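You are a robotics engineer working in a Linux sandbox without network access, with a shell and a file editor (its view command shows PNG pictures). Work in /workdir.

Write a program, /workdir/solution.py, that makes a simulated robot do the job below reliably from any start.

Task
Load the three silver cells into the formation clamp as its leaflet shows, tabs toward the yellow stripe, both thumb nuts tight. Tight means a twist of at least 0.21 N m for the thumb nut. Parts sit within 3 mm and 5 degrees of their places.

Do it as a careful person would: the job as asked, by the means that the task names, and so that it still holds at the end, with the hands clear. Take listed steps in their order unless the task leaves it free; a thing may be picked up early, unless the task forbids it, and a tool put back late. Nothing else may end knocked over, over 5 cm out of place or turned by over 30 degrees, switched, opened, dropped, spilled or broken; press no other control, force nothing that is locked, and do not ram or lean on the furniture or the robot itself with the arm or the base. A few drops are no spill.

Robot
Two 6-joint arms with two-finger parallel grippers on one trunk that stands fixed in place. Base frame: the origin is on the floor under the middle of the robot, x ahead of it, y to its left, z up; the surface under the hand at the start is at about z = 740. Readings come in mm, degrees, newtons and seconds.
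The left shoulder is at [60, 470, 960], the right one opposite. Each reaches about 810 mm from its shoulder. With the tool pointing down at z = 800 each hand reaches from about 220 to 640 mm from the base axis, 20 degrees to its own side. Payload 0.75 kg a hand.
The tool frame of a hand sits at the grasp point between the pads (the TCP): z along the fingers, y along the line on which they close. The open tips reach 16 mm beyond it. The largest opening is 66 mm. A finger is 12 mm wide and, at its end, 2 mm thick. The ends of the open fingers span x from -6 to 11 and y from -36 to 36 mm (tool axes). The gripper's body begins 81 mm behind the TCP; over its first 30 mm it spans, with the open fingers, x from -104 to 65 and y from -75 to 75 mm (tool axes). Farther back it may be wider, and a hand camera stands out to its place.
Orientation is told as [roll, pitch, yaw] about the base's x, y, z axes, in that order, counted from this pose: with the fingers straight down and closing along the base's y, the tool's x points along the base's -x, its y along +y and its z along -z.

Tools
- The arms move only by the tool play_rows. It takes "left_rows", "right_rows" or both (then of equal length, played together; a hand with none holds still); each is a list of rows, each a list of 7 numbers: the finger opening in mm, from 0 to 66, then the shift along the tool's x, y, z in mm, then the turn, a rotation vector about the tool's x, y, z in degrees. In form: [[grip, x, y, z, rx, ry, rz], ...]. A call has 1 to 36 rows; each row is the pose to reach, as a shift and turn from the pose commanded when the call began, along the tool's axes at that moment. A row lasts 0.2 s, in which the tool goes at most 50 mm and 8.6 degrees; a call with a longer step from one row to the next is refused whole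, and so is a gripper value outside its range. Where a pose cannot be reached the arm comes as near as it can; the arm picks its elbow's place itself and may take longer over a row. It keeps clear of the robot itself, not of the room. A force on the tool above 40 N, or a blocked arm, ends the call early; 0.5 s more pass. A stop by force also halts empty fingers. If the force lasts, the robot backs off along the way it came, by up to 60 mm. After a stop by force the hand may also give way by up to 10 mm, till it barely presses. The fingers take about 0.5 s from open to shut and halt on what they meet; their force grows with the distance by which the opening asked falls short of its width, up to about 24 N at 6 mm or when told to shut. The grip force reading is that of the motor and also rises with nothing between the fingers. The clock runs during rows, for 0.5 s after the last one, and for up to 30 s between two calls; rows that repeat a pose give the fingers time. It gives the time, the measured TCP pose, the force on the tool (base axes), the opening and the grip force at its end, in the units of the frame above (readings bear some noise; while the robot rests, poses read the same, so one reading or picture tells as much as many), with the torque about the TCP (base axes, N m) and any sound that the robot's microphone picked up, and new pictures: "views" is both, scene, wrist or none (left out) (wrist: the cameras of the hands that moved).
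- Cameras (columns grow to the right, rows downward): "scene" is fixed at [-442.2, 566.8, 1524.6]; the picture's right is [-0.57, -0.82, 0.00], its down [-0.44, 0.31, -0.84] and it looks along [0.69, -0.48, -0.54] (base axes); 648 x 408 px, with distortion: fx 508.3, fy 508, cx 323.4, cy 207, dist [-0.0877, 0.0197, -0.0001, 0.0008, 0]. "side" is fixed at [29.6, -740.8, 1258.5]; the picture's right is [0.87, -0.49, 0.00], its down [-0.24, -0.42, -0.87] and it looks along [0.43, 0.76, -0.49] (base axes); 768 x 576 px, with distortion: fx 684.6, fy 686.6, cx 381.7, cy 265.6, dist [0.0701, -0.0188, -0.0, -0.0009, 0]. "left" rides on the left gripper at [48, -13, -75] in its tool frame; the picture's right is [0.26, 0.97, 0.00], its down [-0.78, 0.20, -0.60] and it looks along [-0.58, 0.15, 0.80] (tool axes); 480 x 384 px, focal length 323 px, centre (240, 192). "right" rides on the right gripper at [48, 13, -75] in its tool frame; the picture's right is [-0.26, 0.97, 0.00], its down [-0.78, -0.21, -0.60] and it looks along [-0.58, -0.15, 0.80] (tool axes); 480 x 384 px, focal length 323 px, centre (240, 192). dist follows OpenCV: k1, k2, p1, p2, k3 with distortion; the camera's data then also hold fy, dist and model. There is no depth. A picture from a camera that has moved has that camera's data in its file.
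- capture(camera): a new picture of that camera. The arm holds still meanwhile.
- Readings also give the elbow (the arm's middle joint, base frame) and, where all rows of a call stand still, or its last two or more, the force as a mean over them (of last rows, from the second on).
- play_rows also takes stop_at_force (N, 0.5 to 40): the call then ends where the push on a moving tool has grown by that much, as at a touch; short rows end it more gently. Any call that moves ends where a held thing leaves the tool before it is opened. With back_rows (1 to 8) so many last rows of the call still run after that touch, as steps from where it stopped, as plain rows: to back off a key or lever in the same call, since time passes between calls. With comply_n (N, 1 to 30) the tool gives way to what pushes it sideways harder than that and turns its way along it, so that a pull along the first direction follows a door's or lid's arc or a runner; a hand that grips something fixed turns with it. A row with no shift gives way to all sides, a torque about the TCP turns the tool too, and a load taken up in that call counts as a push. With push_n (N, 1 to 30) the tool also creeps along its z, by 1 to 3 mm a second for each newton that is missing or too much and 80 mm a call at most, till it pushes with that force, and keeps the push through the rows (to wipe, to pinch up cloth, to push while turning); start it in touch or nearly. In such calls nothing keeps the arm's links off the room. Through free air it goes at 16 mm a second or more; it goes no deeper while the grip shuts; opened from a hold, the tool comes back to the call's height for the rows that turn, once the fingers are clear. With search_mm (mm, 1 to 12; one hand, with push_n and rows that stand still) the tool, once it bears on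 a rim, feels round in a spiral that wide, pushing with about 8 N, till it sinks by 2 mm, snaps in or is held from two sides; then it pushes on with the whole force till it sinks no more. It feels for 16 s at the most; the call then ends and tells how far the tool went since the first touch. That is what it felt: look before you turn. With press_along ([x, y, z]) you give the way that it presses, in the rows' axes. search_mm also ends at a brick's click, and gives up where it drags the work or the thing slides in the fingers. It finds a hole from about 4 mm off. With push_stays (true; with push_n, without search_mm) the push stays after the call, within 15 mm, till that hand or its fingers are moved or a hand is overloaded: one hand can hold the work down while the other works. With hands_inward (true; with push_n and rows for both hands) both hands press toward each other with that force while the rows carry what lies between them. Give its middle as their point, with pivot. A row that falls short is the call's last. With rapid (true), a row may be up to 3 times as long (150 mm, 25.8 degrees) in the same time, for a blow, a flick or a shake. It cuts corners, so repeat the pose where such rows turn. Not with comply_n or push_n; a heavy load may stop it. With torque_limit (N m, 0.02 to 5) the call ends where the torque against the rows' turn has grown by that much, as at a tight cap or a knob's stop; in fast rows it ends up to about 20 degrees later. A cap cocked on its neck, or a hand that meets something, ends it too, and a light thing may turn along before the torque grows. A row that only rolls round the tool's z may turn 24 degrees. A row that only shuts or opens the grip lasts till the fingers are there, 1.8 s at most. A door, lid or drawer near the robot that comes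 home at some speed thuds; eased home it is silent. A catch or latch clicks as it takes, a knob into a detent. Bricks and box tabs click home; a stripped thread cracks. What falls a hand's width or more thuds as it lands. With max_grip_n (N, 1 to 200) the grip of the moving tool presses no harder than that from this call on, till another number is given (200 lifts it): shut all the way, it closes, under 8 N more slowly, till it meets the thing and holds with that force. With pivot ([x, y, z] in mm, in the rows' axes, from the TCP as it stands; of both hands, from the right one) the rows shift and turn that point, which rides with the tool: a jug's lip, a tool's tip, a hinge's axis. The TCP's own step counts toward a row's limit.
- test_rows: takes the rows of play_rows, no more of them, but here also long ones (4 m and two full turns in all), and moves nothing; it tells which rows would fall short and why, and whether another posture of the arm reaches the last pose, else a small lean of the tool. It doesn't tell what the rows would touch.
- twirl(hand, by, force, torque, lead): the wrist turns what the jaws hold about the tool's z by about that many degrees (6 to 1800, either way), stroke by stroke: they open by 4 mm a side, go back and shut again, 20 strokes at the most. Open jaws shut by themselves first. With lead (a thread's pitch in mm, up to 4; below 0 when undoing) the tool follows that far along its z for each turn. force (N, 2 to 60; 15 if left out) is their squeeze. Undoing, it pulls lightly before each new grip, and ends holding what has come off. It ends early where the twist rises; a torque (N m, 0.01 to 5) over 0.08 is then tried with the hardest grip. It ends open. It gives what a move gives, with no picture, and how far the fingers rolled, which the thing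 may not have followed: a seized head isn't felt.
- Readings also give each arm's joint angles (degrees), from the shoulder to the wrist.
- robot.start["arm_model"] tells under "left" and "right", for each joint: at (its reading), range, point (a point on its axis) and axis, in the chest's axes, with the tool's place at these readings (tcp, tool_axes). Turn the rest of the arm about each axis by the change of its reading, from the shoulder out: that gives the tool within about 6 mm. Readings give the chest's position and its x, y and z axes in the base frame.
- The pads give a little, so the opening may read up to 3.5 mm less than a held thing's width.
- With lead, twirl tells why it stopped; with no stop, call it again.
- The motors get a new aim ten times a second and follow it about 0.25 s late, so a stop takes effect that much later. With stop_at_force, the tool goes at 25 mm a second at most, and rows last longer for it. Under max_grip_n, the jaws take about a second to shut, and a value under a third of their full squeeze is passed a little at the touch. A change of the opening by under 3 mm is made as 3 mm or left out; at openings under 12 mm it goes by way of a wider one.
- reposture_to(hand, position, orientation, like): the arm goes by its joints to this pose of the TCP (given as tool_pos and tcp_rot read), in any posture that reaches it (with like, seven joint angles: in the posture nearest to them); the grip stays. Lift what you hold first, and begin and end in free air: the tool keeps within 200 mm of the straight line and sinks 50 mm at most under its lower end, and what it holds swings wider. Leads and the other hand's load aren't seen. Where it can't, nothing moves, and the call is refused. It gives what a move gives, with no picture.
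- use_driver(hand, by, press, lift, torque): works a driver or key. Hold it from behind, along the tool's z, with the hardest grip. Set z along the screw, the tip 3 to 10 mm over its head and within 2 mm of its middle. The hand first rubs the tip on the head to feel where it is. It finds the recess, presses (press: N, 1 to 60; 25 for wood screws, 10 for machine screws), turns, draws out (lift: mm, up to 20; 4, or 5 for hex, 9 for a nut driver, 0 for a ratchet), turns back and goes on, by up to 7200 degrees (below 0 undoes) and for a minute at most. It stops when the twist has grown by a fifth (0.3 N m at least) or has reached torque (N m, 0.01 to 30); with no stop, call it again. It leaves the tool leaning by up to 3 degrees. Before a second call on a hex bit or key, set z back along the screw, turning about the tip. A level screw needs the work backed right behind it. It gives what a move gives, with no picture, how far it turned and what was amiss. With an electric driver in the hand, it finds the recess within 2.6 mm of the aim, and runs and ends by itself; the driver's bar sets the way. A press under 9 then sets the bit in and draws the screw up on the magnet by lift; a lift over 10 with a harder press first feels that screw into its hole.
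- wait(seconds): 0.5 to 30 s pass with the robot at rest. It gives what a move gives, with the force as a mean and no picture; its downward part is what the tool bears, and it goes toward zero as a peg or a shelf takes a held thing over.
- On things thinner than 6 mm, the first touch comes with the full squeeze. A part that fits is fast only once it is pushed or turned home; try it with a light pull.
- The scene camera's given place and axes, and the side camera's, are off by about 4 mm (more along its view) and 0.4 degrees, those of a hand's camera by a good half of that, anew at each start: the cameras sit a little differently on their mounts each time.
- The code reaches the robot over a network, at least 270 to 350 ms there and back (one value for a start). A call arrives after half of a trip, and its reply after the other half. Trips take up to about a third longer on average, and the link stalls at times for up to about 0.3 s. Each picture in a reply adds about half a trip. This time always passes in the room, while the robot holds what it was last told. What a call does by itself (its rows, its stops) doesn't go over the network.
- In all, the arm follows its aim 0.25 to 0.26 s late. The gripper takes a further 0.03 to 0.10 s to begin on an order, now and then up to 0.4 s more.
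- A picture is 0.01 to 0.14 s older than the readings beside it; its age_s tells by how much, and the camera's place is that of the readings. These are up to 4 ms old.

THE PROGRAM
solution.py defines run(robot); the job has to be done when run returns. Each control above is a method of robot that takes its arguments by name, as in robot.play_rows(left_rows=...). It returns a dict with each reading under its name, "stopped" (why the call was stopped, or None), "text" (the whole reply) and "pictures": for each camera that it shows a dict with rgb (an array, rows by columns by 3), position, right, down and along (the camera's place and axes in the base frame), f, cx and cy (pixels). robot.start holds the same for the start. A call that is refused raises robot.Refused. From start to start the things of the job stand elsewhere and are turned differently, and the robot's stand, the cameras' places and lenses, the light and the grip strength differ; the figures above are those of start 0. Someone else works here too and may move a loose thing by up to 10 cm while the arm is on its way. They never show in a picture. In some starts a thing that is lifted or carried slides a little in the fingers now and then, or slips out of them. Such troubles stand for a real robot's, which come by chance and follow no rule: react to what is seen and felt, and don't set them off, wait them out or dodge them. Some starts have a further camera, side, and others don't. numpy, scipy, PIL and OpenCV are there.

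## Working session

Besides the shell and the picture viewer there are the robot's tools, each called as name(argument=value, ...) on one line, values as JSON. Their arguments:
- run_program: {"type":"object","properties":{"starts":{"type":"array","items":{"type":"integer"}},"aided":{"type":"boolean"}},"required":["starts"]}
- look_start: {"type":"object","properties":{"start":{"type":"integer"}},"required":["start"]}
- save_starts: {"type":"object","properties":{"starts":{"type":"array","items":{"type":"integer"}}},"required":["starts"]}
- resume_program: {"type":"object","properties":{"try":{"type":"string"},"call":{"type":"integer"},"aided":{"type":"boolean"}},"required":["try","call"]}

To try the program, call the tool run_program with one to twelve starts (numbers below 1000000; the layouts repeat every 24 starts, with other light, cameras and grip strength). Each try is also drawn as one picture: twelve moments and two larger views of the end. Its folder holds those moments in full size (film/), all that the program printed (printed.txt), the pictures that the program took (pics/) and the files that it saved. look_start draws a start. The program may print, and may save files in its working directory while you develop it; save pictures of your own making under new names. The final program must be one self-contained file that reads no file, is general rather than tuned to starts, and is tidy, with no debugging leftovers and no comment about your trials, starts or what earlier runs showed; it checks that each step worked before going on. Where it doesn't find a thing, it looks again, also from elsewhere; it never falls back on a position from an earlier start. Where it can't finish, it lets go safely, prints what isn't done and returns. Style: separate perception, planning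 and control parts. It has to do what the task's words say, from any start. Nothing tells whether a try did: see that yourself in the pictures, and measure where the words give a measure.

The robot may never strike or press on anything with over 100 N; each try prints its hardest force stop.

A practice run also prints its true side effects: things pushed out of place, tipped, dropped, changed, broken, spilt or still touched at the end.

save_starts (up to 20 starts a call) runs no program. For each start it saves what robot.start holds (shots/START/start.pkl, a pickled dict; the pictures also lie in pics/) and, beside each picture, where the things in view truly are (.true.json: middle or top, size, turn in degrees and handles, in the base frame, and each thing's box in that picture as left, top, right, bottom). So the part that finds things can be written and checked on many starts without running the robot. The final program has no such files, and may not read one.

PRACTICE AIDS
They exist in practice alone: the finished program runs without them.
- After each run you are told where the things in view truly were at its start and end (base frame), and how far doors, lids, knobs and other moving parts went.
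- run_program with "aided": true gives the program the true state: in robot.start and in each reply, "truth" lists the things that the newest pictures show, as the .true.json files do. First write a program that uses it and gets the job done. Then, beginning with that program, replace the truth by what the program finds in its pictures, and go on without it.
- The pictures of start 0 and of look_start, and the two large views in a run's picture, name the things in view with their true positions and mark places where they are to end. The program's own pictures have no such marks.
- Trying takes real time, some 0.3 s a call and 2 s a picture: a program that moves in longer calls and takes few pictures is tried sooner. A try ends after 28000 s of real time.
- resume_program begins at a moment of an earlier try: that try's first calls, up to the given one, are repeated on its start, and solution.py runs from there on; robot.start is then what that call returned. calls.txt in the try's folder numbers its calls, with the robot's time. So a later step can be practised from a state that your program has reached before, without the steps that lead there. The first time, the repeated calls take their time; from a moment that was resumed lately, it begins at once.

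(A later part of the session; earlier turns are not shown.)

run_program(starts=[108,109,110,111,112,113,114,115,116,117,118,119])

```text
start 108: the program ran to its end; ended at 1791 s after 796 calls; force stops 0; side effects: none; picture: runs/042_start108/film.png
truly, at the start (base frame, mm): cell carrier middle [307.0, 135.0, 754.0], turned -90.0 degrees; bare pouch cell middle [296.0, -255.0, 758.0], turned -90.0 degrees; cell carrier middle [415.0, 135.0, 754.0], turned -90.0 degrees; bare pouch cell middle [404.0, -255.0, 758.0], turned -90.0 degrees; cell carrier middle [571.0, 157.0, 754.0], turned -84.0 degrees; bare pouch cell middle [512.0, -255.0, 758.0], turned -90.0 degrees; pressure plate middle [576.0, -103.0, 752.0], turned -87.0 degrees; die spring middle [231.0, -85.0, 752.0], turned -167.0 degrees; die spring middle [594.0, -313.0, 752.0], turned 149.0 degrees; bridge bar middle [290.0, -80.0, 752.0], turned -90.0 degrees; thumb nut middle [397.0, -386.0, 755.0], turned 31.0 degrees; thumb nut middle [496.0, -375.0, 755.0], turned 163.0 degrees; clamp base middle [421.0, -80.0, 800.0], turned -90.0 degrees; clamp kit board middle [415.0, -80.0, 748.0], turned -90.0 degrees; work t-shirt middle [434.0, -544.0, 786.0], its own corners (two of the hem, then the upper outer ends) [[392.0, -640.0, 742.0], [410.0, -610.0, 741.0], [474.0, -641.0, 770.0], [460.0, -639.0, 744.0]], the middle of its top edge [456.0, -485.0, 819.0], 12% lying open; knurled nut middle [542.0, 400.0, 795.0], turned -90.0 degrees
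truly, at the end (base frame, mm): cell carrier middle [424.0, -79.0, 769.0], turned -91.0 degrees; bare pouch cell middle [418.0, -78.0, 784.0], turned -90.0 degrees; cell carrier middle [424.0, -79.0, 780.0], turned -90.0 degrees; bare pouch cell middle [418.0, -78.0, 796.0], turned -90.0 degrees; cell carrier middle [424.0, -79.0, 792.0], turned -90.0 degrees; bare pouch cell middle [418.0, -80.0, 773.0], turned -91.0 degrees; pressure plate middle [424.0, -79.0, 802.0], turned -90.0 degrees; die spring middle [436.0, -149.0, 819.0], turned 91.0 degrees; die spring middle [437.0, -9.0, 819.0], turned -115.0 degrees; bridge bar middle [436.0, -79.0, 835.0], turned -90.0 degrees; thumb nut middle [436.0, -9.0, 847.0], turned 176.0 degrees; thumb nut middle [435.0, -149.0, 846.0], turned 153.0 degrees; work t-shirt middle [434.0, -544.0, 786.0], its own corners (two of the hem, then the upper outer ends) [[392.0, -640.0, 742.0], [410.0, -610.0, 741.0], [474.0, -641.0, 770.0], [460.0, -639.0, 744.0]], the middle of its top edge [456.0, -485.0, 819.0], 12% lying open; knurled nut middle [542.0, 400.0, 795.0], turned -90.0 degrees; stop bar middle [593.0, 400.0, 836.0], turned -90.0 degrees; keeper plate middle [559.0, 400.0, 784.0], turned -90.0 degrees
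Done: the three cells are loaded and both thumb nuts are tight.
cpu 133

start 109: the program ran to its end; ended at 1660 s after 695 calls; force stops 0; side effects: none; picture: runs/042_start109/film.png
truly, at the start (base frame, mm): cell carrier middle [307.0, 185.0, 754.0], turned -90.0 degrees; bare pouch cell middle [296.0, -205.0, 758.0], turned -90.0 degrees; cell carrier middle [415.0, 185.0, 754.0], turned -90.0 degrees; bare pouch cell middle [404.0, -205.0, 758.0], turned -90.0 degrees; cell carrier middle [562.0, 239.0, 754.0], turned 77.0 degrees; bare pouch cell middle [512.0, -205.0, 758.0], turned -90.0 degrees; pressure plate middle [535.0, 22.0, 752.0], turned 92.0 degrees; die spring middle [295.0, -312.0, 760.0], turned -90.0 degrees; die spring middle [328.0, -329.0, 760.0], turned -91.0 degrees; bridge bar middle [320.0, 0.0, 752.0], turned 106.0 degrees; thumb nut middle [502.0, -350.0, 755.0], turned -89.0 degrees; thumb nut middle [593.0, -354.0, 748.0], turned 69.0 degrees; clamp base middle [421.0, -30.0, 800.0], turned -90.0 degrees; clamp kit board middle [415.0, -30.0, 748.0], turned -90.0 degrees
truly, at the end (base frame, mm): cell carrier middle [423.0, -30.0, 780.0], turned -91.0 degrees; bare pouch cell middle [417.0, -29.0, 796.0], turned -90.0 degrees; cell carrier middle [423.0, -29.0, 769.0], turned -90.0 degrees; bare pouch cell middle [417.0, -31.0, 784.0], turned -91.0 degrees; cell carrier middle [423.0, -30.0, 792.0], turned -90.0 degrees; bare pouch cell middle [417.0, -29.0, 773.0], turned -90.0 degrees; pressure plate middle [423.0, -29.0, 803.0], turned -90.0 degrees; die spring middle [436.0, 40.0, 819.0], turned 26.0 degrees; die spring middle [435.0, -100.0, 819.0], turned -101.0 degrees; bridge bar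 middle [435.0, -29.0, 835.0], turned -90.0 degrees; thumb nut middle [435.0, 40.0, 847.0], turned -46.0 degrees; thumb nut middle [435.0, -100.0, 846.0], turned -101.0 degrees; work t-shirt middle [434.0, -494.0, 786.0], its own corners (two of the hem, then the upper outer ends) [[392.0, -590.0, 742.0], [410.0, -560.0, 741.0], [474.0, -591.0, 770.0], [460.0, -589.0, 744.0]], the middle of its top edge [456.0, -435.0, 819.0], 12% lying open; knurled nut middle [542.0, 450.0, 795.0], turned -90.0 degrees; stop bar middle [593.0, 450.0, 836.0], turned -90.0 degrees; keeper plate middle [559.0, 450.0, 784.0], turned -90.0 degrees
Done: the three cells are loaded and both thumb nuts are tight.
cpu 121

start 110: the program ran to its end; ended at 1545 s after 648 calls; force stops 0; side effects: none; picture: runs/042_start110/film.png
truly, at the start (base frame, mm): cell carrier middle [307.0, 185.0, 754.0], turned -90.0 degrees; bare pouch cell middle [296.0, -205.0, 758.0], turned -90.0 degrees; cell carrier middle [422.0, 178.0, 754.0], turned 85.0 degrees; bare pouch cell middle [404.0, -205.0, 758.0], turned -90.0 degrees; cell carrier middle [523.0, 185.0, 754.0], turned -90.0 degrees; bare pouch cell middle [512.0, -205.0, 758.0], turned -90.0 degrees; pressure plate middle [535.0, -30.0, 752.0], turned -90.0 degrees; die spring middle [294.0, -291.0, 760.0], turned 105.0 degrees; die spring middle [403.0, -340.0, 760.0], turned 88.0 degrees; bridge bar middle [306.0, -1.0, 752.0], turned -93.0 degrees; thumb nut middle [542.0, -356.0, 752.0], turned 170.0 degrees; thumb nut middle [535.0, -303.0, 755.0], turned -175.0 degrees; clamp base middle [421.0, -30.0, 800.0], turned -90.0 degrees; clamp kit board middle [415.0, -30.0, 748.0], turned -90.0 degrees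; work t-shirt middle [434.0, -494.0, 786.0], its own corners (two of the hem, then the upper outer ends) [[392.0, -591.0, 742.0], [410.0, -560.0, 741.0], [473.0, -591.0, 770.0], [460.0, -589.0, 744.0]], the middle of its top edge [456.0, -435.0, 819.0], 12% lying open; knurled nut middle [542.0, 450.0, 795.0], turned -90.0 degrees
truly, at the end (base frame, mm): cell carrier middle [423.0, -29.0, 793.0], turned -90.0 degrees; bare pouch cell middle [415.0, -28.0, 797.0], turned -90.0 degrees; cell carrier middle [424.0, -30.0, 781.0], turned -90.0 degrees; bare pouch cell middle [417.0, -30.0, 785.0], turned -90.0 degrees; cell carrier middle [424.0, -30.0, 769.0], turned -90.0 degrees; bare pouch cell middle [417.0, -30.0, 773.0], turned -90.0 degrees; pressure plate middle [423.0, -29.0, 803.0], turned -89.0 degrees; die spring middle [436.0, -99.0, 820.0], turned 85.0 degrees; die spring middle [435.0, 40.0, 820.0], turned -73.0 degrees; bridge bar middle [436.0, -29.0, 836.0], turned -90.0 degrees; thumb nut middle [436.0, -100.0, 847.0], turned 95.0 degrees; thumb nut middle [435.0, 40.0, 847.0], turned 58.0 degrees; work t-shirt middle [434.0, -494.0, 786.0], its own corners (two of the hem, then the upper outer ends) [[392.0, -591.0, 742.0], [410.0, -560.0, 741.0], [473.0, -591.0, 770.0], [460.0, -589.0, 744.0]], the middle of its top edge [456.0, -435.0, 819.0], 12% lying open; stop bar middle [593.0, 450.0, 836.0], turned -90.0 degrees; keeper plate middle [560.0, 450.0, 784.0], turned -90.0 degrees; upper die shoe middle [587.0, 450.0, 813.0], turned -90.0 degrees
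Done: the three cells are loaded and both thumb nuts are tight.
cpu 108

start 111: the program ran to its end; ended at 1858 s after 798 calls; force stops 0; side effects: none; picture: runs/042_start111/film.png
truly, at the start (base frame, mm): cell carrier middle [341.0, 173.0, 754.0], turned 66.0 degrees; bare pouch cell middle [346.0, -305.0, 758.0], turned -90.0 degrees; cell carrier middle [465.0, 85.0, 754.0], turned -90.0 degrees; bare pouch cell middle [454.0, -305.0, 758.0], turned -90.0 degrees; cell carrier middle [573.0, 85.0, 754.0], turned -90.0 degrees; bare pouch cell middle [562.0, -305.0, 758.0], turned -90.0 degrees; pressure plate middle [625.0, -107.0, 752.0], turned 92.0 degrees; die spring middle [283.0, -323.0, 752.0], turned -73.0 degrees; die spring middle [650.0, -250.0, 752.0], turned -165.0 degrees; bridge bar middle [341.0, -99.0, 752.0], turned -126.0 degrees; thumb nut middle [627.0, -388.0, 755.0], turned 17.0 degrees; thumb nut middle [498.0, -446.0, 755.0], turned -76.0 degrees; clamp base middle [471.0, -130.0, 800.0], turned -90.0 degrees; clamp kit board middle [465.0, -130.0, 748.0], turned -90.0 degrees
truly, at the end (base frame, mm): cell carrier middle [472.0, -130.0, 769.0], turned -90.0 degrees; bare pouch cell middle [465.0, -129.0, 773.0], turned -91.0 degrees; cell carrier middle [473.0, -130.0, 780.0], turned -90.0 degrees; bare pouch cell middle [466.0, -130.0, 784.0], turned -90.0 degrees; cell carrier middle [473.0, -130.0, 792.0], turned -90.0 degrees; bare pouch cell middle [467.0, -129.0, 796.0], turned -90.0 degrees; pressure plate middle [472.0, -129.0, 802.0], turned -91.0 degrees; die spring middle [485.0, -61.0, 819.0], turned -167.0 degrees; die spring middle [485.0, -201.0, 819.0], turned 143.0 degrees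; bridge bar middle [485.0, -130.0, 835.0], turned -90.0 degrees; thumb nut middle [484.0, -200.0, 846.0], turned -174.0 degrees; thumb nut middle [485.0, -60.0, 847.0], turned 100.0 degrees; work t-shirt middle [484.0, -594.0, 786.0], its own corners (two of the hem, then the upper outer ends) [[442.0, -691.0, 742.0], [460.0, -660.0, 741.0], [523.0, -691.0, 770.0], [510.0, -689.0, 744.0]], the middle of its top edge [506.0, -535.0, 819.0], 12% lying open; knurled nut middle [592.0, 350.0, 795.0], turned -90.0 degrees; stop bar middle [643.0, 350.0, 836.0], turned -90.0 degrees; keeper plate middle [610.0, 350.0, 784.0], turned -90.0 degrees
Done: the three cells are loaded and both thumb nuts are tight.
cpu 137

start 112: the program ran to its end; ended at 2012 s after 901 calls; force stops 0; side effects: none; picture: runs/042_start112/film.png
truly, at the start (base frame, mm): cell carrier middle [367.0, 126.0, 754.0], turned 105.0 degrees; bare pouch cell middle [396.0, -305.0, 758.0], turned -90.0 degrees; cell carrier middle [515.0, 85.0, 754.0], turned -90.0 degrees; bare pouch cell middle [504.0, -305.0, 758.0], turned -90.0 degrees; cell carrier middle [623.0, 85.0, 754.0], turned -90.0 degrees; bare pouch cell middle [612.0, -305.0, 758.0], turned -90.0 degrees; pressure plate middle [635.0, -130.0, 752.0], turned -90.0 degrees; die spring middle [333.0, -208.0, 752.0], turned -148.0 degrees; die spring middle [625.0, -394.0, 760.0], turned -150.0 degrees; bridge bar middle [390.0, -130.0, 752.0], turned -90.0 degrees; thumb nut middle [674.0, -387.0, 755.0], turned 135.0 degrees; thumb nut middle [537.0, -457.0, 751.0], turned 13.0 degrees; clamp base middle [521.0, -130.0, 800.0], turned -90.0 degrees; clamp kit board middle [515.0, -130.0, 748.0],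 turned -90.0 degrees; knurled nut middle [642.0, 350.0, 795.0], turned -90.0 degrees
truly, at the end (base frame, mm): cell carrier middle [519.0, -131.0, 769.0], turned -93.0 degrees; bare pouch cell middle [513.0, -131.0, 773.0], turned -93.0 degrees; cell carrier middle [520.0, -130.0, 780.0], turned -93.0 degrees; bare pouch cell middle [513.0, -131.0, 784.0], turned -93.0 degrees; cell carrier middle [520.0, -130.0, 792.0], turned -93.0 degrees; bare pouch cell middle [513.0, -130.0, 796.0], turned -93.0 degrees; pressure plate middle [519.0, -131.0, 802.0], turned -93.0 degrees; die spring middle [528.0, -201.0, 819.0], turned 23.0 degrees; die spring middle [535.0, -61.0, 819.0], turned -115.0 degrees; bridge bar middle [532.0, -131.0, 835.0], turned -93.0 degrees; thumb nut middle [535.0, -61.0, 847.0], turned -152.0 degrees; thumb nut middle [528.0, -201.0, 846.0], turned 136.0 degrees; work t-shirt middle [534.0, -594.0, 786.0], its own corners (two of the hem, then the upper outer ends) [[492.0, -691.0, 742.0], [510.0, -660.0, 741.0], [573.0, -691.0, 770.0], [560.0, -689.0, 744.0]], the middle of its top edge [556.0, -535.0, 819.0], 12% lying open; clamp base middle [517.0, -130.0, 800.0], turned -93.0 degrees; clamp kit board middle [516.0, -129.0, 748.0], turned -90.0 degrees; keeper plate middle [660.0, 350.0, 784.0], turned -90.0 degrees
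the bar is not where it was; trying again
Done: the three cells are loaded and both thumb nuts are tight.
cpu 137

start 113: the program ran to its end; ended at 2066 s after 924 calls; force stops 0; side effects: none; picture: runs/042_start113/film.png
truly, at the start (base frame, mm): cell carrier middle [357.0, 185.0, 754.0], turned -90.0 degrees; bare pouch cell middle [346.0, -205.0, 758.0], turned -90.0 degrees; cell carrier middle [465.0, 185.0, 754.0], turned -90.0 degrees; bare pouch cell middle [454.0, -205.0, 758.0], turned -90.0 degrees; cell carrier middle [573.0, 185.0, 754.0], turned -90.0 degrees; bare pouch cell middle [562.0, -205.0, 758.0], turned -90.0 degrees; pressure plate middle [585.0, -30.0, 752.0], turned -90.0 degrees; die spring middle [298.0, -327.0, 760.0], turned 97.0 degrees; die spring middle [458.0, -307.0, 760.0], turned 79.0 degrees; bridge bar middle [337.0, -59.0, 752.0], turned -114.0 degrees; thumb nut middle [641.0, -268.0, 752.0], turned -36.0 degrees; thumb nut middle [434.0, -357.0, 751.0], turned 116.0 degrees; clamp base middle [471.0, -30.0, 800.0], turned -90.0 degrees; clamp kit board middle [465.0, -30.0, 748.0], turned -90.0 degrees; knurled nut middle [592.0, 450.0, 795.0], turned -90.0 degrees; stop bar middle [643.0, 450.0, 836.0], turned -90.0 degrees
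truly, at the end (base frame, mm): cell carrier middle [474.0, -29.0, 793.0], turned -90.0 degrees; bare pouch cell middle [467.0, -28.0, 797.0], turned -91.0 degrees; cell carrier middle [475.0, -30.0, 781.0], turned -90.0 degrees; bare pouch cell middle [468.0, -29.0, 785.0], turned -90.0 degrees; cell carrier middle [475.0, -29.0, 769.0], turned -90.0 degrees; bare pouch cell middle [467.0, -29.0, 773.0], turned -90.0 degrees; pressure plate middle [475.0, -29.0, 803.0], turned -90.0 degrees; die spring middle [486.0, -99.0, 820.0], turned -143.0 degrees; die spring middle [487.0, 41.0, 820.0], turned -103.0 degrees; bridge bar middle [487.0, -30.0, 836.0], turned 89.0 degrees; thumb nut middle [487.0, 40.0, 847.0], turned 63.0 degrees; thumb nut middle [486.0, -100.0, 847.0], turned 121.0 degrees; work t-shirt middle [484.0, -494.0, 786.0], its own corners (two of the hem, then the upper outer ends) [[442.0, -591.0, 742.0], [460.0, -560.0, 741.0], [523.0, -591.0, 770.0], [510.0, -589.0, 744.0]], the middle of its top edge [506.0, -435.0, 819.0], 12% lying open; knurled nut middle [592.0, 450.0, 795.0], turned -90.0 degrees; keeper plate middle [610.0, 450.0, 784.0], turned -90.0 degrees; stop bar middle [643.0, 450.0, 836.0], turned -90.0 degrees
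Done: the three cells are loaded and both thumb nuts are tight.
cpu 162

start 114: the program ran to its end; ended at 2026 s after 888 calls; force stops 0; side effects: none; picture: runs/042_start114/film.png
truly, at the start (base frame, mm): cell carrier middle [357.0, 185.0, 754.0], turned -90.0 degrees; bare pouch cell middle [346.0, -205.0, 758.0], turned -90.0 degrees; cell carrier middle [465.0, 185.0, 754.0], turned -90.0 degrees; bare pouch cell middle [454.0, -205.0, 758.0], turned -90.0 degrees; cell carrier middle [596.0, 180.0, 754.0], turned -106.0 degrees; bare pouch cell middle [562.0, -205.0, 758.0], turned -90.0 degrees; pressure plate middle [585.0, -30.0, 752.0], turned -90.0 degrees; die spring middle [336.0, -362.0, 752.0], turned 35.0 degrees; die spring middle [402.0, -349.0, 760.0], turned -87.0 degrees; bridge bar middle [287.0, -37.0, 750.0], turned 97.0 degrees; thumb nut middle [643.0, -240.0, 751.0], turned -10.0 degrees; thumb nut middle [569.0, -339.0, 755.0], turned 128.0 degrees; clamp base middle [471.0, -30.0, 800.0], turned -90.0 degrees; clamp kit board middle [465.0, -30.0, 748.0], turned -90.0 degrees
truly, at the end (base frame, mm): cell carrier middle [474.0, -31.0, 792.0], turned -91.0 degrees; bare pouch cell middle [468.0, -30.0, 784.0], turned -91.0 degrees; cell carrier middle [474.0, -31.0, 780.0], turned -91.0 degrees; bare pouch cell middle [466.0, -30.0, 796.0], turned -91.0 degrees; cell carrier middle [474.0, -32.0, 769.0], turned -91.0 degrees; bare pouch cell middle [468.0, -32.0, 773.0], turned -91.0 degrees; pressure plate middle [474.0, -31.0, 802.0], turned -91.0 degrees; die spring middle [485.0, -102.0, 818.0], turned 142.0 degrees; die spring middle [487.0, 39.0, 819.0], turned 69.0 degrees; bridge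 bar middle [486.0, -31.0, 835.0], turned 89.0 degrees; thumb nut middle [485.0, -102.0, 846.0], turned -176.0 degrees; thumb nut middle [487.0, 38.0, 847.0], turned 154.0 degrees; work t-shirt middle [484.0, -493.0, 786.0], its own corners (two of the hem, then the upper outer ends) [[442.0, -590.0, 742.0], [460.0, -560.0, 741.0], [524.0, -591.0, 770.0], [510.0, -589.0, 744.0]], the middle of its top edge [506.0, -435.0, 819.0], 12% lying open; knurled nut middle [592.0, 450.0, 795.0], turned -90.0 degrees; keeper plate middle [609.0, 450.0, 784.0], turned -90.0 degrees; stop bar middle [643.0, 450.0, 836.0], turned -90.0 degrees
Done: the three cells are loaded and both thumb nuts are tight.
cpu 142

start 115: the program ran to its end; ended at 1946 s after 874 calls; force stops 0; side effects: none; picture: runs/042_start115/film.png
truly, at the start (base frame, mm): cell carrier middle [357.0, 235.0, 754.0], turned -90.0 degrees; bare pouch cell middle [346.0, -155.0, 758.0], turned -90.0 degrees; cell carrier middle [465.0, 235.0, 754.0], turned -90.0 degrees; bare pouch cell middle [454.0, -155.0, 758.0], turned -90.0 degrees; cell carrier middle [573.0, 235.0, 754.0], turned -90.0 degrees; bare pouch cell middle [562.0, -155.0, 758.0], turned -90.0 degrees; pressure plate middle [585.0, 20.0, 752.0], turned -90.0 degrees; die spring middle [380.0, 35.0, 760.0], turned 42.0 degrees; die spring middle [662.0, -295.0, 749.0], turned 95.0 degrees; bridge bar middle [289.0, 40.0, 750.0], turned -83.0 degrees; thumb nut middle [463.0, -282.0, 755.0], turned -152.0 degrees; thumb nut middle [392.0, -52.0, 755.0], turned 102.0 degrees; clamp base middle [471.0, 20.0, 800.0], turned -90.0 degrees; clamp kit board middle [465.0, 20.0, 748.0], turned -90.0 degrees
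truly, at the end (base frame, mm): cell carrier middle [473.0, 21.0, 792.0], turned -89.0 degrees; bare pouch cell middle [467.0, 20.0, 773.0], turned -89.0 degrees; cell carrier middle [474.0, 22.0, 780.0], turned -89.0 degrees; bare pouch cell middle [467.0, 20.0, 797.0], turned -89.0 degrees; cell carrier middle [473.0, 21.0, 768.0], turned -89.0 degrees; bare pouch cell middle [466.0, 22.0, 785.0], turned -89.0 degrees; pressure plate middle [474.0, 21.0, 803.0], turned -89.0 degrees; die spring middle [485.0, 91.0, 820.0], turned -31.0 degrees; die spring middle [486.0, -48.0, 819.0], turned 54.0 degrees; bridge bar middle [486.0, 21.0, 836.0], turned 91.0 degrees; thumb nut middle [486.0, -49.0, 846.0], turned -132.0 degrees; thumb nut middle [484.0, 91.0, 847.0], turned -77.0 degrees; work t-shirt middle [484.0, -444.0, 786.0], its own corners (two of the hem, then the upper outer ends) [[442.0, -541.0, 742.0], [460.0, -510.0, 741.0], [523.0, -541.0, 770.0], [510.0, -539.0, 744.0]], the middle of its top edge [506.0, -385.0, 819.0], 12% lying open; knurled nut middle [592.0, 500.0, 795.0], turned -90.0 degrees; keeper plate middle [610.0, 500.0, 784.0], turned -90.0 degrees; stop bar middle [643.0, 500.0, 836.0], turned -90.0 degrees
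Done: the three cells are loaded and both thumb nuts are tight.
cpu 136

start 116: the program ran to its end; ended at 1921 s after 833 calls; force stops 1, the hardest at 40 N; side effects: none; picture: runs/042_start116/film.png
truly, at the start (base frame, mm): cell carrier middle [339.0, 181.0, 754.0], turned 67.0 degrees; bare pouch cell middle [346.0, -305.0, 758.0], turned -90.0 degrees; cell carrier middle [465.0, 85.0, 754.0], turned -90.0 degrees; bare pouch cell middle [454.0, -305.0, 758.0], turned -90.0 degrees; cell carrier middle [579.0, 166.0, 754.0], turned 73.0 degrees; bare pouch cell middle [562.0, -305.0, 758.0], turned -90.0 degrees; pressure plate middle [585.0, -130.0, 752.0], turned -90.0 degrees; die spring middle [280.0, -411.0, 752.0], turned -125.0 degrees; die spring middle [584.0, -449.0, 760.0], turned -18.0 degrees; bridge bar middle [354.0, -159.0, 752.0], turned 114.0 degrees; thumb nut middle [487.0, -387.0, 755.0], turned 9.0 degrees; thumb nut middle [645.0, -375.0, 748.0], turned -108.0 degrees; clamp base middle [471.0, -130.0, 800.0], turned -90.0 degrees; clamp kit board middle [465.0, -130.0, 748.0], turned -90.0 degrees; work t-shirt middle [484.0, -593.0, 786.0], its own corners (two of the hem, then the upper outer ends) [[442.0, -690.0, 742.0], [460.0, -660.0, 741.0], [524.0, -691.0, 770.0], [510.0, -689.0, 744.0]], the middle of its top edge [506.0, -535.0, 819.0], 12% lying open
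truly, at the end (base frame, mm): cell carrier middle [474.0, -129.0, 769.0], turned -90.0 degrees; bare pouch cell middle [468.0, -130.0, 784.0], turned -90.0 degrees; cell carrier middle [474.0, -130.0, 780.0], turned -90.0 degrees; bare pouch cell middle [466.0, -130.0, 796.0], turned -90.0 degrees; cell carrier middle [474.0, -130.0, 792.0], turned -90.0 degrees; bare pouch cell middle [468.0, -128.0, 773.0], turned -90.0 degrees; pressure plate middle [474.0, -130.0, 802.0], turned -90.0 degrees; die spring middle [485.0, -200.0, 819.0], turned 88.0 degrees; die spring middle [486.0, -59.0, 819.0], turned 38.0 degrees; bridge bar middle [486.0, -129.0, 835.0], turned -90.0 degrees; thumb nut middle [486.0, -60.0, 847.0], turned -123.0 degrees; thumb nut middle [485.0, -200.0, 846.0], turned 41.0 degrees; work t-shirt middle [484.0, -593.0, 786.0], its own corners (two of the hem, then the upper outer ends) [[442.0, -690.0, 742.0], [460.0, -660.0, 741.0], [524.0, -691.0, 770.0], [510.0, -689.0, 744.0]], the middle of its top edge [506.0, -535.0, 819.0], 12% lying open; knurled nut middle [592.0, 350.0, 795.0], turned -90.0 degrees; stop bar middle [643.0, 350.0, 836.0], turned -90.0 degrees; keeper plate middle [609.0, 350.0, 784.0], turned -90.0 degrees
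something slipped out of the right hand; trying again
Done: the three cells are loaded and both thumb nuts are tight.
cpu 140

start 117: the program ran to its end; ended at 1929 s after 841 calls; force stops 0; side effects: none; picture: runs/042_start117/film.png
truly, at the start (base frame, mm): cell carrier middle [340.0, 206.0, 754.0], turned 77.0 degrees; bare pouch cell middle [346.0, -205.0, 758.0], turned -90.0 degrees; cell carrier middle [469.0, 276.0, 754.0], turned -81.0 degrees; bare pouch cell middle [454.0, -205.0, 758.0], turned -90.0 degrees; cell carrier middle [573.0, 185.0, 754.0], turned -90.0 degrees; bare pouch cell middle [562.0, -205.0, 758.0], turned -90.0 degrees; pressure plate middle [585.0, -30.0, 752.0], turned -90.0 degrees; die spring middle [377.0, -30.0, 760.0], turned 94.0 degrees; die spring middle [387.0, -298.0, 760.0], turned 149.0 degrees; bridge bar middle [340.0, -30.0, 752.0], turned -90.0 degrees; thumb nut middle [631.0, -331.0, 755.0], turned -122.0 degrees; thumb nut middle [559.0, -317.0, 755.0], turned -160.0 degrees; clamp base middle [471.0, -30.0, 800.0], turned -90.0 degrees; clamp kit board middle [465.0, -30.0, 748.0], turned -90.0 degrees; work t-shirt middle [484.0, -494.0, 786.0], its own corners (two of the hem, then the upper outer ends) [[442.0, -591.0, 742.0], [460.0, -560.0, 741.0], [523.0, -591.0, 770.0], [510.0, -589.0, 744.0]], the middle of its top edge [506.0, -435.0, 819.0], 12% lying open; clamp leaflet middle [790.0, -157.0, 873.0], turned -84.0 degrees
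truly, at the end (base frame, mm): cell carrier middle [473.0, -31.0, 780.0], turned -90.0 degrees; bare pouch cell middle [467.0, -31.0, 784.0], turned -90.0 degrees; cell carrier middle [473.0, -31.0, 792.0], turned -90.0 degrees; bare pouch cell middle [466.0, -30.0, 796.0], turned -89.0 degrees; cell carrier middle [473.0, -31.0, 769.0], turned -90.0 degrees; bare pouch cell middle [467.0, -31.0, 773.0], turned -90.0 degrees; pressure plate middle [473.0, -31.0, 802.0], turned -90.0 degrees; die spring middle [485.0, 38.0, 819.0], turned 37.0 degrees; die spring middle [485.0, -100.0, 819.0], turned 85.0 degrees; bridge bar middle [485.0, -30.0, 835.0], turned -90.0 degrees; thumb nut middle [485.0, -101.0, 846.0], turned 26.0 degrees; thumb nut middle [485.0, 39.0, 847.0], turned 165.0 degrees; work t-shirt middle [484.0, -494.0, 786.0], its own corners (two of the hem, then the upper outer ends) [[442.0, -591.0, 742.0], [460.0, -560.0, 741.0], [523.0, -591.0, 770.0], [510.0, -589.0, 744.0]], the middle of its top edge [506.0, -435.0, 819.0], 12% lying open; knurled nut middle [592.0, 450.0, 795.0], turned -90.0 degrees; keeper plate middle [610.0, 450.0, 784.0], turned -90.0 degrees; stop bar middle [643.0, 450.0, 836.0], turned -90.0 degrees
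the plate is not where it was; trying again
Done: the three cells are loaded and both thumb nuts are tight.
cpu 130

start 118: the program ran to its end; ended at 2114 s after 897 calls; force stops 0; side effects: none; picture: runs/042_start118/film.png
truly, at the start (base frame, mm): cell carrier middle [314.0, 169.0, 754.0], turned 96.0 degrees; bare pouch cell middle [346.0, -305.0, 758.0], turned -90.0 degrees; cell carrier middle [490.0, 163.0, 754.0], turned 90.0 degrees; bare pouch cell middle [454.0, -305.0, 758.0], turned -90.0 degrees; cell carrier middle [587.0, 64.0, 754.0], turned 87.0 degrees; bare pouch cell middle [562.0, -305.0, 758.0], turned -90.0 degrees; pressure plate middle [585.0, -130.0, 752.0], turned -90.0 degrees; die spring middle [298.0, -379.0, 760.0], turned 139.0 degrees; die spring middle [606.0, -431.0, 760.0], turned 28.0 degrees; bridge bar middle [340.0, -130.0, 752.0], turned -90.0 degrees; thumb nut middle [643.0, -380.0, 751.0], turned 77.0 degrees; thumb nut middle [556.0, -444.0, 755.0], turned -137.0 degrees; clamp base middle [471.0, -130.0, 800.0], turned -90.0 degrees; clamp kit board middle [465.0, -130.0, 748.0], turned -90.0 degrees; knurled nut middle [592.0, 350.0, 795.0], turned -90.0 degrees; keeper plate middle [609.0, 350.0, 784.0], turned -90.0 degrees
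truly, at the end (base frame, mm): cell carrier middle [446.0, -157.0, 780.0], turned -110.0 degrees; bare pouch cell middle [438.0, -155.0, 773.0], turned -110.0 degrees; cell carrier middle [445.0, -157.0, 769.0], turned -110.0 degrees; bare pouch cell middle [441.0, -154.0, 797.0], turned -110.0 degrees; cell carrier middle [446.0, -157.0, 792.0], turned -110.0 degrees; bare pouch cell middle [440.0, -154.0, 784.0], turned -110.0 degrees; pressure plate middle [446.0, -156.0, 803.0], turned -110.0 degrees; die spring middle [434.0, -227.0, 819.0], turned -128.0 degrees; die spring middle [480.0, -95.0, 819.0], turned 25.0 degrees; bridge bar middle [457.0, -161.0, 835.0], turned -110.0 degrees; thumb nut middle [433.0, -227.0, 846.0], turned -40.0 degrees; thumb nut middle [481.0, -95.0, 847.0], turned 10.0 degrees; work t-shirt middle [484.0, -593.0, 786.0], its own corners (two of the hem, then the upper outer ends) [[442.0, -690.0, 742.0], [460.0, -660.0, 741.0], [524.0, -691.0, 770.0], [510.0, -689.0, 744.0]], the middle of its top edge [506.0, -535.0, 819.0], 12% lying open; clamp base middle [444.0, -156.0, 800.0], turned -110.0 degrees; knurled nut middle [592.0, 350.0, 795.0], turned -90.0 degrees; keeper plate middle [609.0, 350.0, 784.0], turned -90.0 degrees
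the carrier is not down on the stack; trying again
the carrier is not where it was; trying again
something slipped out of the right hand; trying again
something slipped out of the right hand; trying again
something slipped out of the right hand; trying again
Done: the three cells are loaded and both thumb nuts are tight.
cpu 201

start 119: the program ran to its end; ended at 1054 s after 444 calls; force stops 0; side effects: none; picture: runs/042_start119/film.png
truly, at the start (base frame, mm): cell carrier middle [306.0, 136.0, 754.0], turned 89.0 degrees; bare pouch cell middle [346.0, -305.0, 758.0], turned -90.0 degrees; cell carrier middle [427.0, 166.0, 754.0], turned 75.0 degrees; bare pouch cell middle [454.0, -305.0, 758.0], turned -90.0 degrees; cell carrier middle [573.0, 85.0, 754.0], turned -90.0 degrees; bare pouch cell middle [562.0, -305.0, 758.0], turned -90.0 degrees; pressure plate middle [585.0, -130.0, 752.0], turned -90.0 degrees; die spring middle [301.0, -89.0, 760.0], turned 179.0 degrees; die spring middle [387.0, -429.0, 760.0], turned 126.0 degrees; bridge bar middle [340.0, -130.0, 752.0], turned -90.0 degrees; thumb nut middle [552.0, -389.0, 755.0], turned -72.0 degrees; thumb nut middle [629.0, -526.0, 747.0], turned -73.0 degrees; clamp base middle [471.0, -130.0, 800.0], turned -90.0 degrees; clamp kit board middle [465.0, -130.0, 748.0], turned -90.0 degrees; knurled nut middle [592.0, 350.0, 795.0], turned -90.0 degrees; keeper plate middle [610.0, 350.0, 784.0], turned -90.0 degrees
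truly, at the end (base frame, mm): cell carrier middle [474.0, -128.0, 769.0], turned -90.0 degrees; bare pouch cell middle [468.0, -129.0, 785.0], turned -90.0 degrees; cell carrier middle [475.0, -129.0, 781.0], turned -90.0 degrees; bare pouch cell middle [468.0, -128.0, 797.0], turned -90.0 degrees; cell carrier middle [475.0, -128.0, 793.0], turned -90.0 degrees; bare pouch cell middle [468.0, -127.0, 773.0], turned -90.0 degrees; pressure plate middle [475.0, -128.0, 804.0], turned -90.0 degrees; die spring middle [486.0, -59.0, 820.0], turned 131.0 degrees; die spring middle [487.0, -198.0, 820.0], turned -108.0 degrees; bridge bar middle [411.0, -129.0, 752.0], turned -90.0 degrees; thumb nut middle [553.0, -388.0, 755.0], turned -72.0 degrees; thumb nut middle [629.0, -526.0, 747.0], turned -73.0 degrees; work t-shirt middle [484.0, -594.0, 786.0], its own corners (two of the hem, then the upper outer ends) [[442.0, -691.0, 742.0], [460.0, -660.0, 741.0], [523.0, -691.0, 770.0], [510.0, -689.0, 744.0]], the middle of its top edge [506.0, -535.0, 819.0], 12% lying open; knurled nut middle [592.0, 350.0, 795.0], turned -90.0 degrees; stop bar middle [643.0, 350.0, 836.0], turned -90.0 degrees; keeper plate middle [610.0, 350.0, 784.0], turned -90.0 degrees
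something slipped out of the left hand; trying again
something slipped out of the right hand; trying again
Stopped: no bar was found within reach. Not done: the bar, the nut, the nut, tightening the nuts.
cpu 148
```

```bash
cd /workdir; for d in runs/042_*; do [ -d $d/raw ] || cp -rl $d/pics $d/raw; done; for d in runs/042_*; do echo "$d $(grep '=== wind' $d/log.txt | awk '{printf "%.2f ", $5}')"; done; grep -H "SETBACK\|STOPPED\|find_clamp" runs/042_*/log.txt | grep -v "torque grew\|it sank\|changed by as much" | cut -c1-200; grep "plan ===\|discover" runs/042_start119/log.txt | cut -c1-220
```

```text
runs/042_start108 0.00 0.45 0.42 0.38 
runs/042_start109 0.00 0.52 0.45 0.41 
runs/042_start110 0.00 0.35 0.35 0.38 
runs/042_start111 0.00 0.37 0.36 0.46 
runs/042_start112 0.00 0.45 0.40 0.58 
runs/042_start113 0.00 0.34 0.34 0.42 
runs/042_start114 0.00 0.33 0.39 0.50 
runs/042_start115 0.00 0.41 0.30 0.35 
runs/042_start116 0.00 0.42 0.40 0.47 
runs/042_start117 0.00 0.45 0.48 0.44 
runs/042_start118 0.00 0.41 0.35 0.40 
runs/042_start119 
runs/042_start112/log.txt:[350/114 t0] !!! SETBACK the bar is not where it was
runs/042_start116/log.txt:[267/90 t646] STOPPED play_rows stopped in row 6 (right hand): the held thing left the tool; the commanded pose is now the measured one
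runs/042_start116/log.txt:[267/90 t646] !!! SETBACK something slipped out of the right hand
runs/042_start116/log.txt:[326/111 t767] STOPPED play_rows stopped in row 17 (right hand): the force on the tool passed its limit at 40 N (the readings are from after the stop); the commanded pose is 
runs/042_start117/log.txt:[218/75 t0] !!! SETBACK the plate is not where it was
runs/042_start118/log.txt:[213/76 t0] !!! SETBACK the carrier is not down on the stack
runs/042_start118/log.txt:[291/98 t0] !!! SETBACK the carrier is not where it was
runs/042_start118/log.txt:[316/105 t746] STOPPED play_rows stopped in row 24 (right hand): the held thing left the tool; the commanded pose is now the measured one
runs/042_start118/log.txt:[316/105 t746] !!! SETBACK something slipped out of the right hand
runs/042_start118/log.txt:[325/109 t0] find_clamp !!! (-35.7 -30.4 0.0 y-25.2 t0.0) (6 calls)
runs/042_start118/log.txt:[743/233 t1771] STOPPED play_rows stopped in row 30 (right hand): the held thing left the tool; the commanded pose is now the measured one
runs/042_start118/log.txt:[743/233 t1771] !!! SETBACK something slipped out of the right hand
runs/042_start118/log.txt:[751/236 t0] find_clamp !!! (-32.2 -31.8 0.0 y-21.7 t0.0) (6 calls)
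runs/042_start118/log.txt:[842/247 t2015] STOPPED play_rows stopped in row 13 (right hand): the held thing left the tool; the commanded pose is now the measured one
runs/042_start118/log.txt:[842/247 t2015] !!! SETBACK something slipped out of the right hand
runs/042_start118/log.txt:[850/250 t0] find_clamp !!! (-27.9 -32.5 0.2 y-20.0 t0.1) (6 calls)
runs/042_start119/log.txt:[42/17 t131] STOPPED play_rows stopped in row 13 (left hand): the held thing left the tool; the commanded pose is now the measured one
runs/042_start119/log.txt:[42/17 t131] !!! SETBACK something slipped out of the left hand
runs/042_start119/log.txt:[422/144 t969] STOPPED play_rows stopped in row 7 (right hand): the held thing left the tool; the commanded pose is now the measured one
runs/042_start119/log.txt:[422/144 t969] !!! SETBACK something slipped out of the right hand
runs/042_start119/log.txt:[443/154 t0] !!! SETBACK no bar was found within reach
[32/14 t80] discover 31.1s carrier(-70.6 299.9 -0.2 y165.4 t0.0) 662/771 carrier(-192.2 266.4 -0.2 y178.5 t0.0) 411/528 carrier(100.6 215.6 -0.1 y0.1 t0.0) 572/660 cell(-120.9 -175.4 6.2 y0.1 t0.1) 659/710 cell(-12.1 -17
[32/14 t80] plan === carrier left grip(0, -12.0, 4.5) lean 0 skew 0 cost 6.0 final False (-192.2 266.4 -0.2 y178.5 t0.0) -> (-137.0 139.0 0.0 y-75.0 t0.0) (0 calls)
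[45/18 t0] discover 1.5s carrier(-166.7 207.1 1.5 y-129.6 t5.9) 114/131
[45/18 t0] plan === carrier right grip(0, -12.0, 4.5) lean 8 skew 0 cost 3.2 final True (-166.7 207.1 1.5 y-129.6 t5.9) -> (-0.4 0.5 15.0 y-0.0 t0.0) (0 calls)
[94/37 t0] plan === cell right grip(0, -12.0, 2) lean 0 skew 0 cost 1.0 final True (96.6 -175.5 6.3 y0.0 t0.0) -> (0.6 -0.3 23.0 y-0.2 t0.0) (0 calls)
[119/45 t0] plan === carrier left grip(0, -12.0, 4.5) lean 0 skew 0 cost 6.0 final False (-70.2 300.2 -0.2 y165.2 t0.1) -> (-137.0 153.0 0.0 y-90.0 t0.0) (0 calls)
[141/50 t0] plan === carrier right grip(0, -12.0, 4.5) lean 0 skew 0 cost 0.0 final True (-136.9 152.9 -0.3 y-89.9 t0.2) -> (-0.1 -0.1 27.0 y0.1 t0.0) (0 calls)
[190/63 t0] discover 1.7s 
[206/70 t0] discover 1.3s cell(-12.2 -175.6 6.3 y-0.1 t0.0) 445/449
[206/70 t0] plan === cell right grip(0, -12.0, 2) lean 0 skew 0 cost 1.0 final True (-120.6 -175.5 6.3 y-0.1 t0.0) -> (0.2 0.2 35.0 y0.1 t0.0) (6 calls)
[227/78 t0] plan === carrier left grip(-37, 30, 4.5) lean 12 skew 0 cost 8.1 final False (100.4 215.9 0.1 y0.1 t0.3) -> (-123.0 139.0 0.0 y-75.0 t0.0) (0 calls)
[251/83 t0] plan === carrier right grip(0, -12.0, 4.5) lean 0 skew 0 cost 1.0 final True (-122.7 138.1 -0.0 y-74.9 t0.1) -> (-0.1 0.3 39.0 y0.1 t0.0) (0 calls)
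[301/103 t0] plan === cell right grip(0, -12.0, 2) lean 0 skew 0 cost 1.0 final True (-12.4 -175.6 6.3 y-0.1 t0.0) -> (0.5 0.5 47.0 y-0.5 t0.0) (0 calls)
[322/111 t0] plan === plate right grip(-37, 30, 4.5) lean 12 skew 0 cost 5.3 final True (112.3 -0.3 0.4 y0.1 t0.4) -> (0.4 1.0 51.5 y-0.1 t0.0) (0 calls)
[357/123 t0] plan === spring right grip(0, 0, 14) lean 8 skew 0 cost 1.1 final True (-186.1 41.5 -0.9 y-161.2 t0.0) -> (0.5 70.4 59.5 y149.9 t0.0) (0 calls)
[385/132 t0] plan === spring right grip(0, 0, 14) lean 8 skew 0 cost 0.4 final True (-98.5 -300.7 -0.9 y-38.9 t0.0) -> (0.4 -69.9 59.5 y90.0 t0.0) (0 calls)
[412/141 t0] plan === bar right grip(0, 0, 4.5) lean 0 skew 0 cost 1.0 final True (-145.7 -0.2 -0.3 y-0.1 t0.6) -> (0.6 -0.2 85.2 y-0.1 t0.0) (0 calls)
[425/145 t0] discover 1.0s 
[431/148 t0] discover 0.8s bar(-72.8 -0.7 2.0 y179.9 t28.8) 219/454
[437/151 t0] discover 0.7s bar(-74.5 -0.6 0.1 y179.9 t0.0) 205/425
[443/154 t0] discover 0.7s bar(-74.6 -0.6 0.1 y179.9 t0.0) 202/423
```

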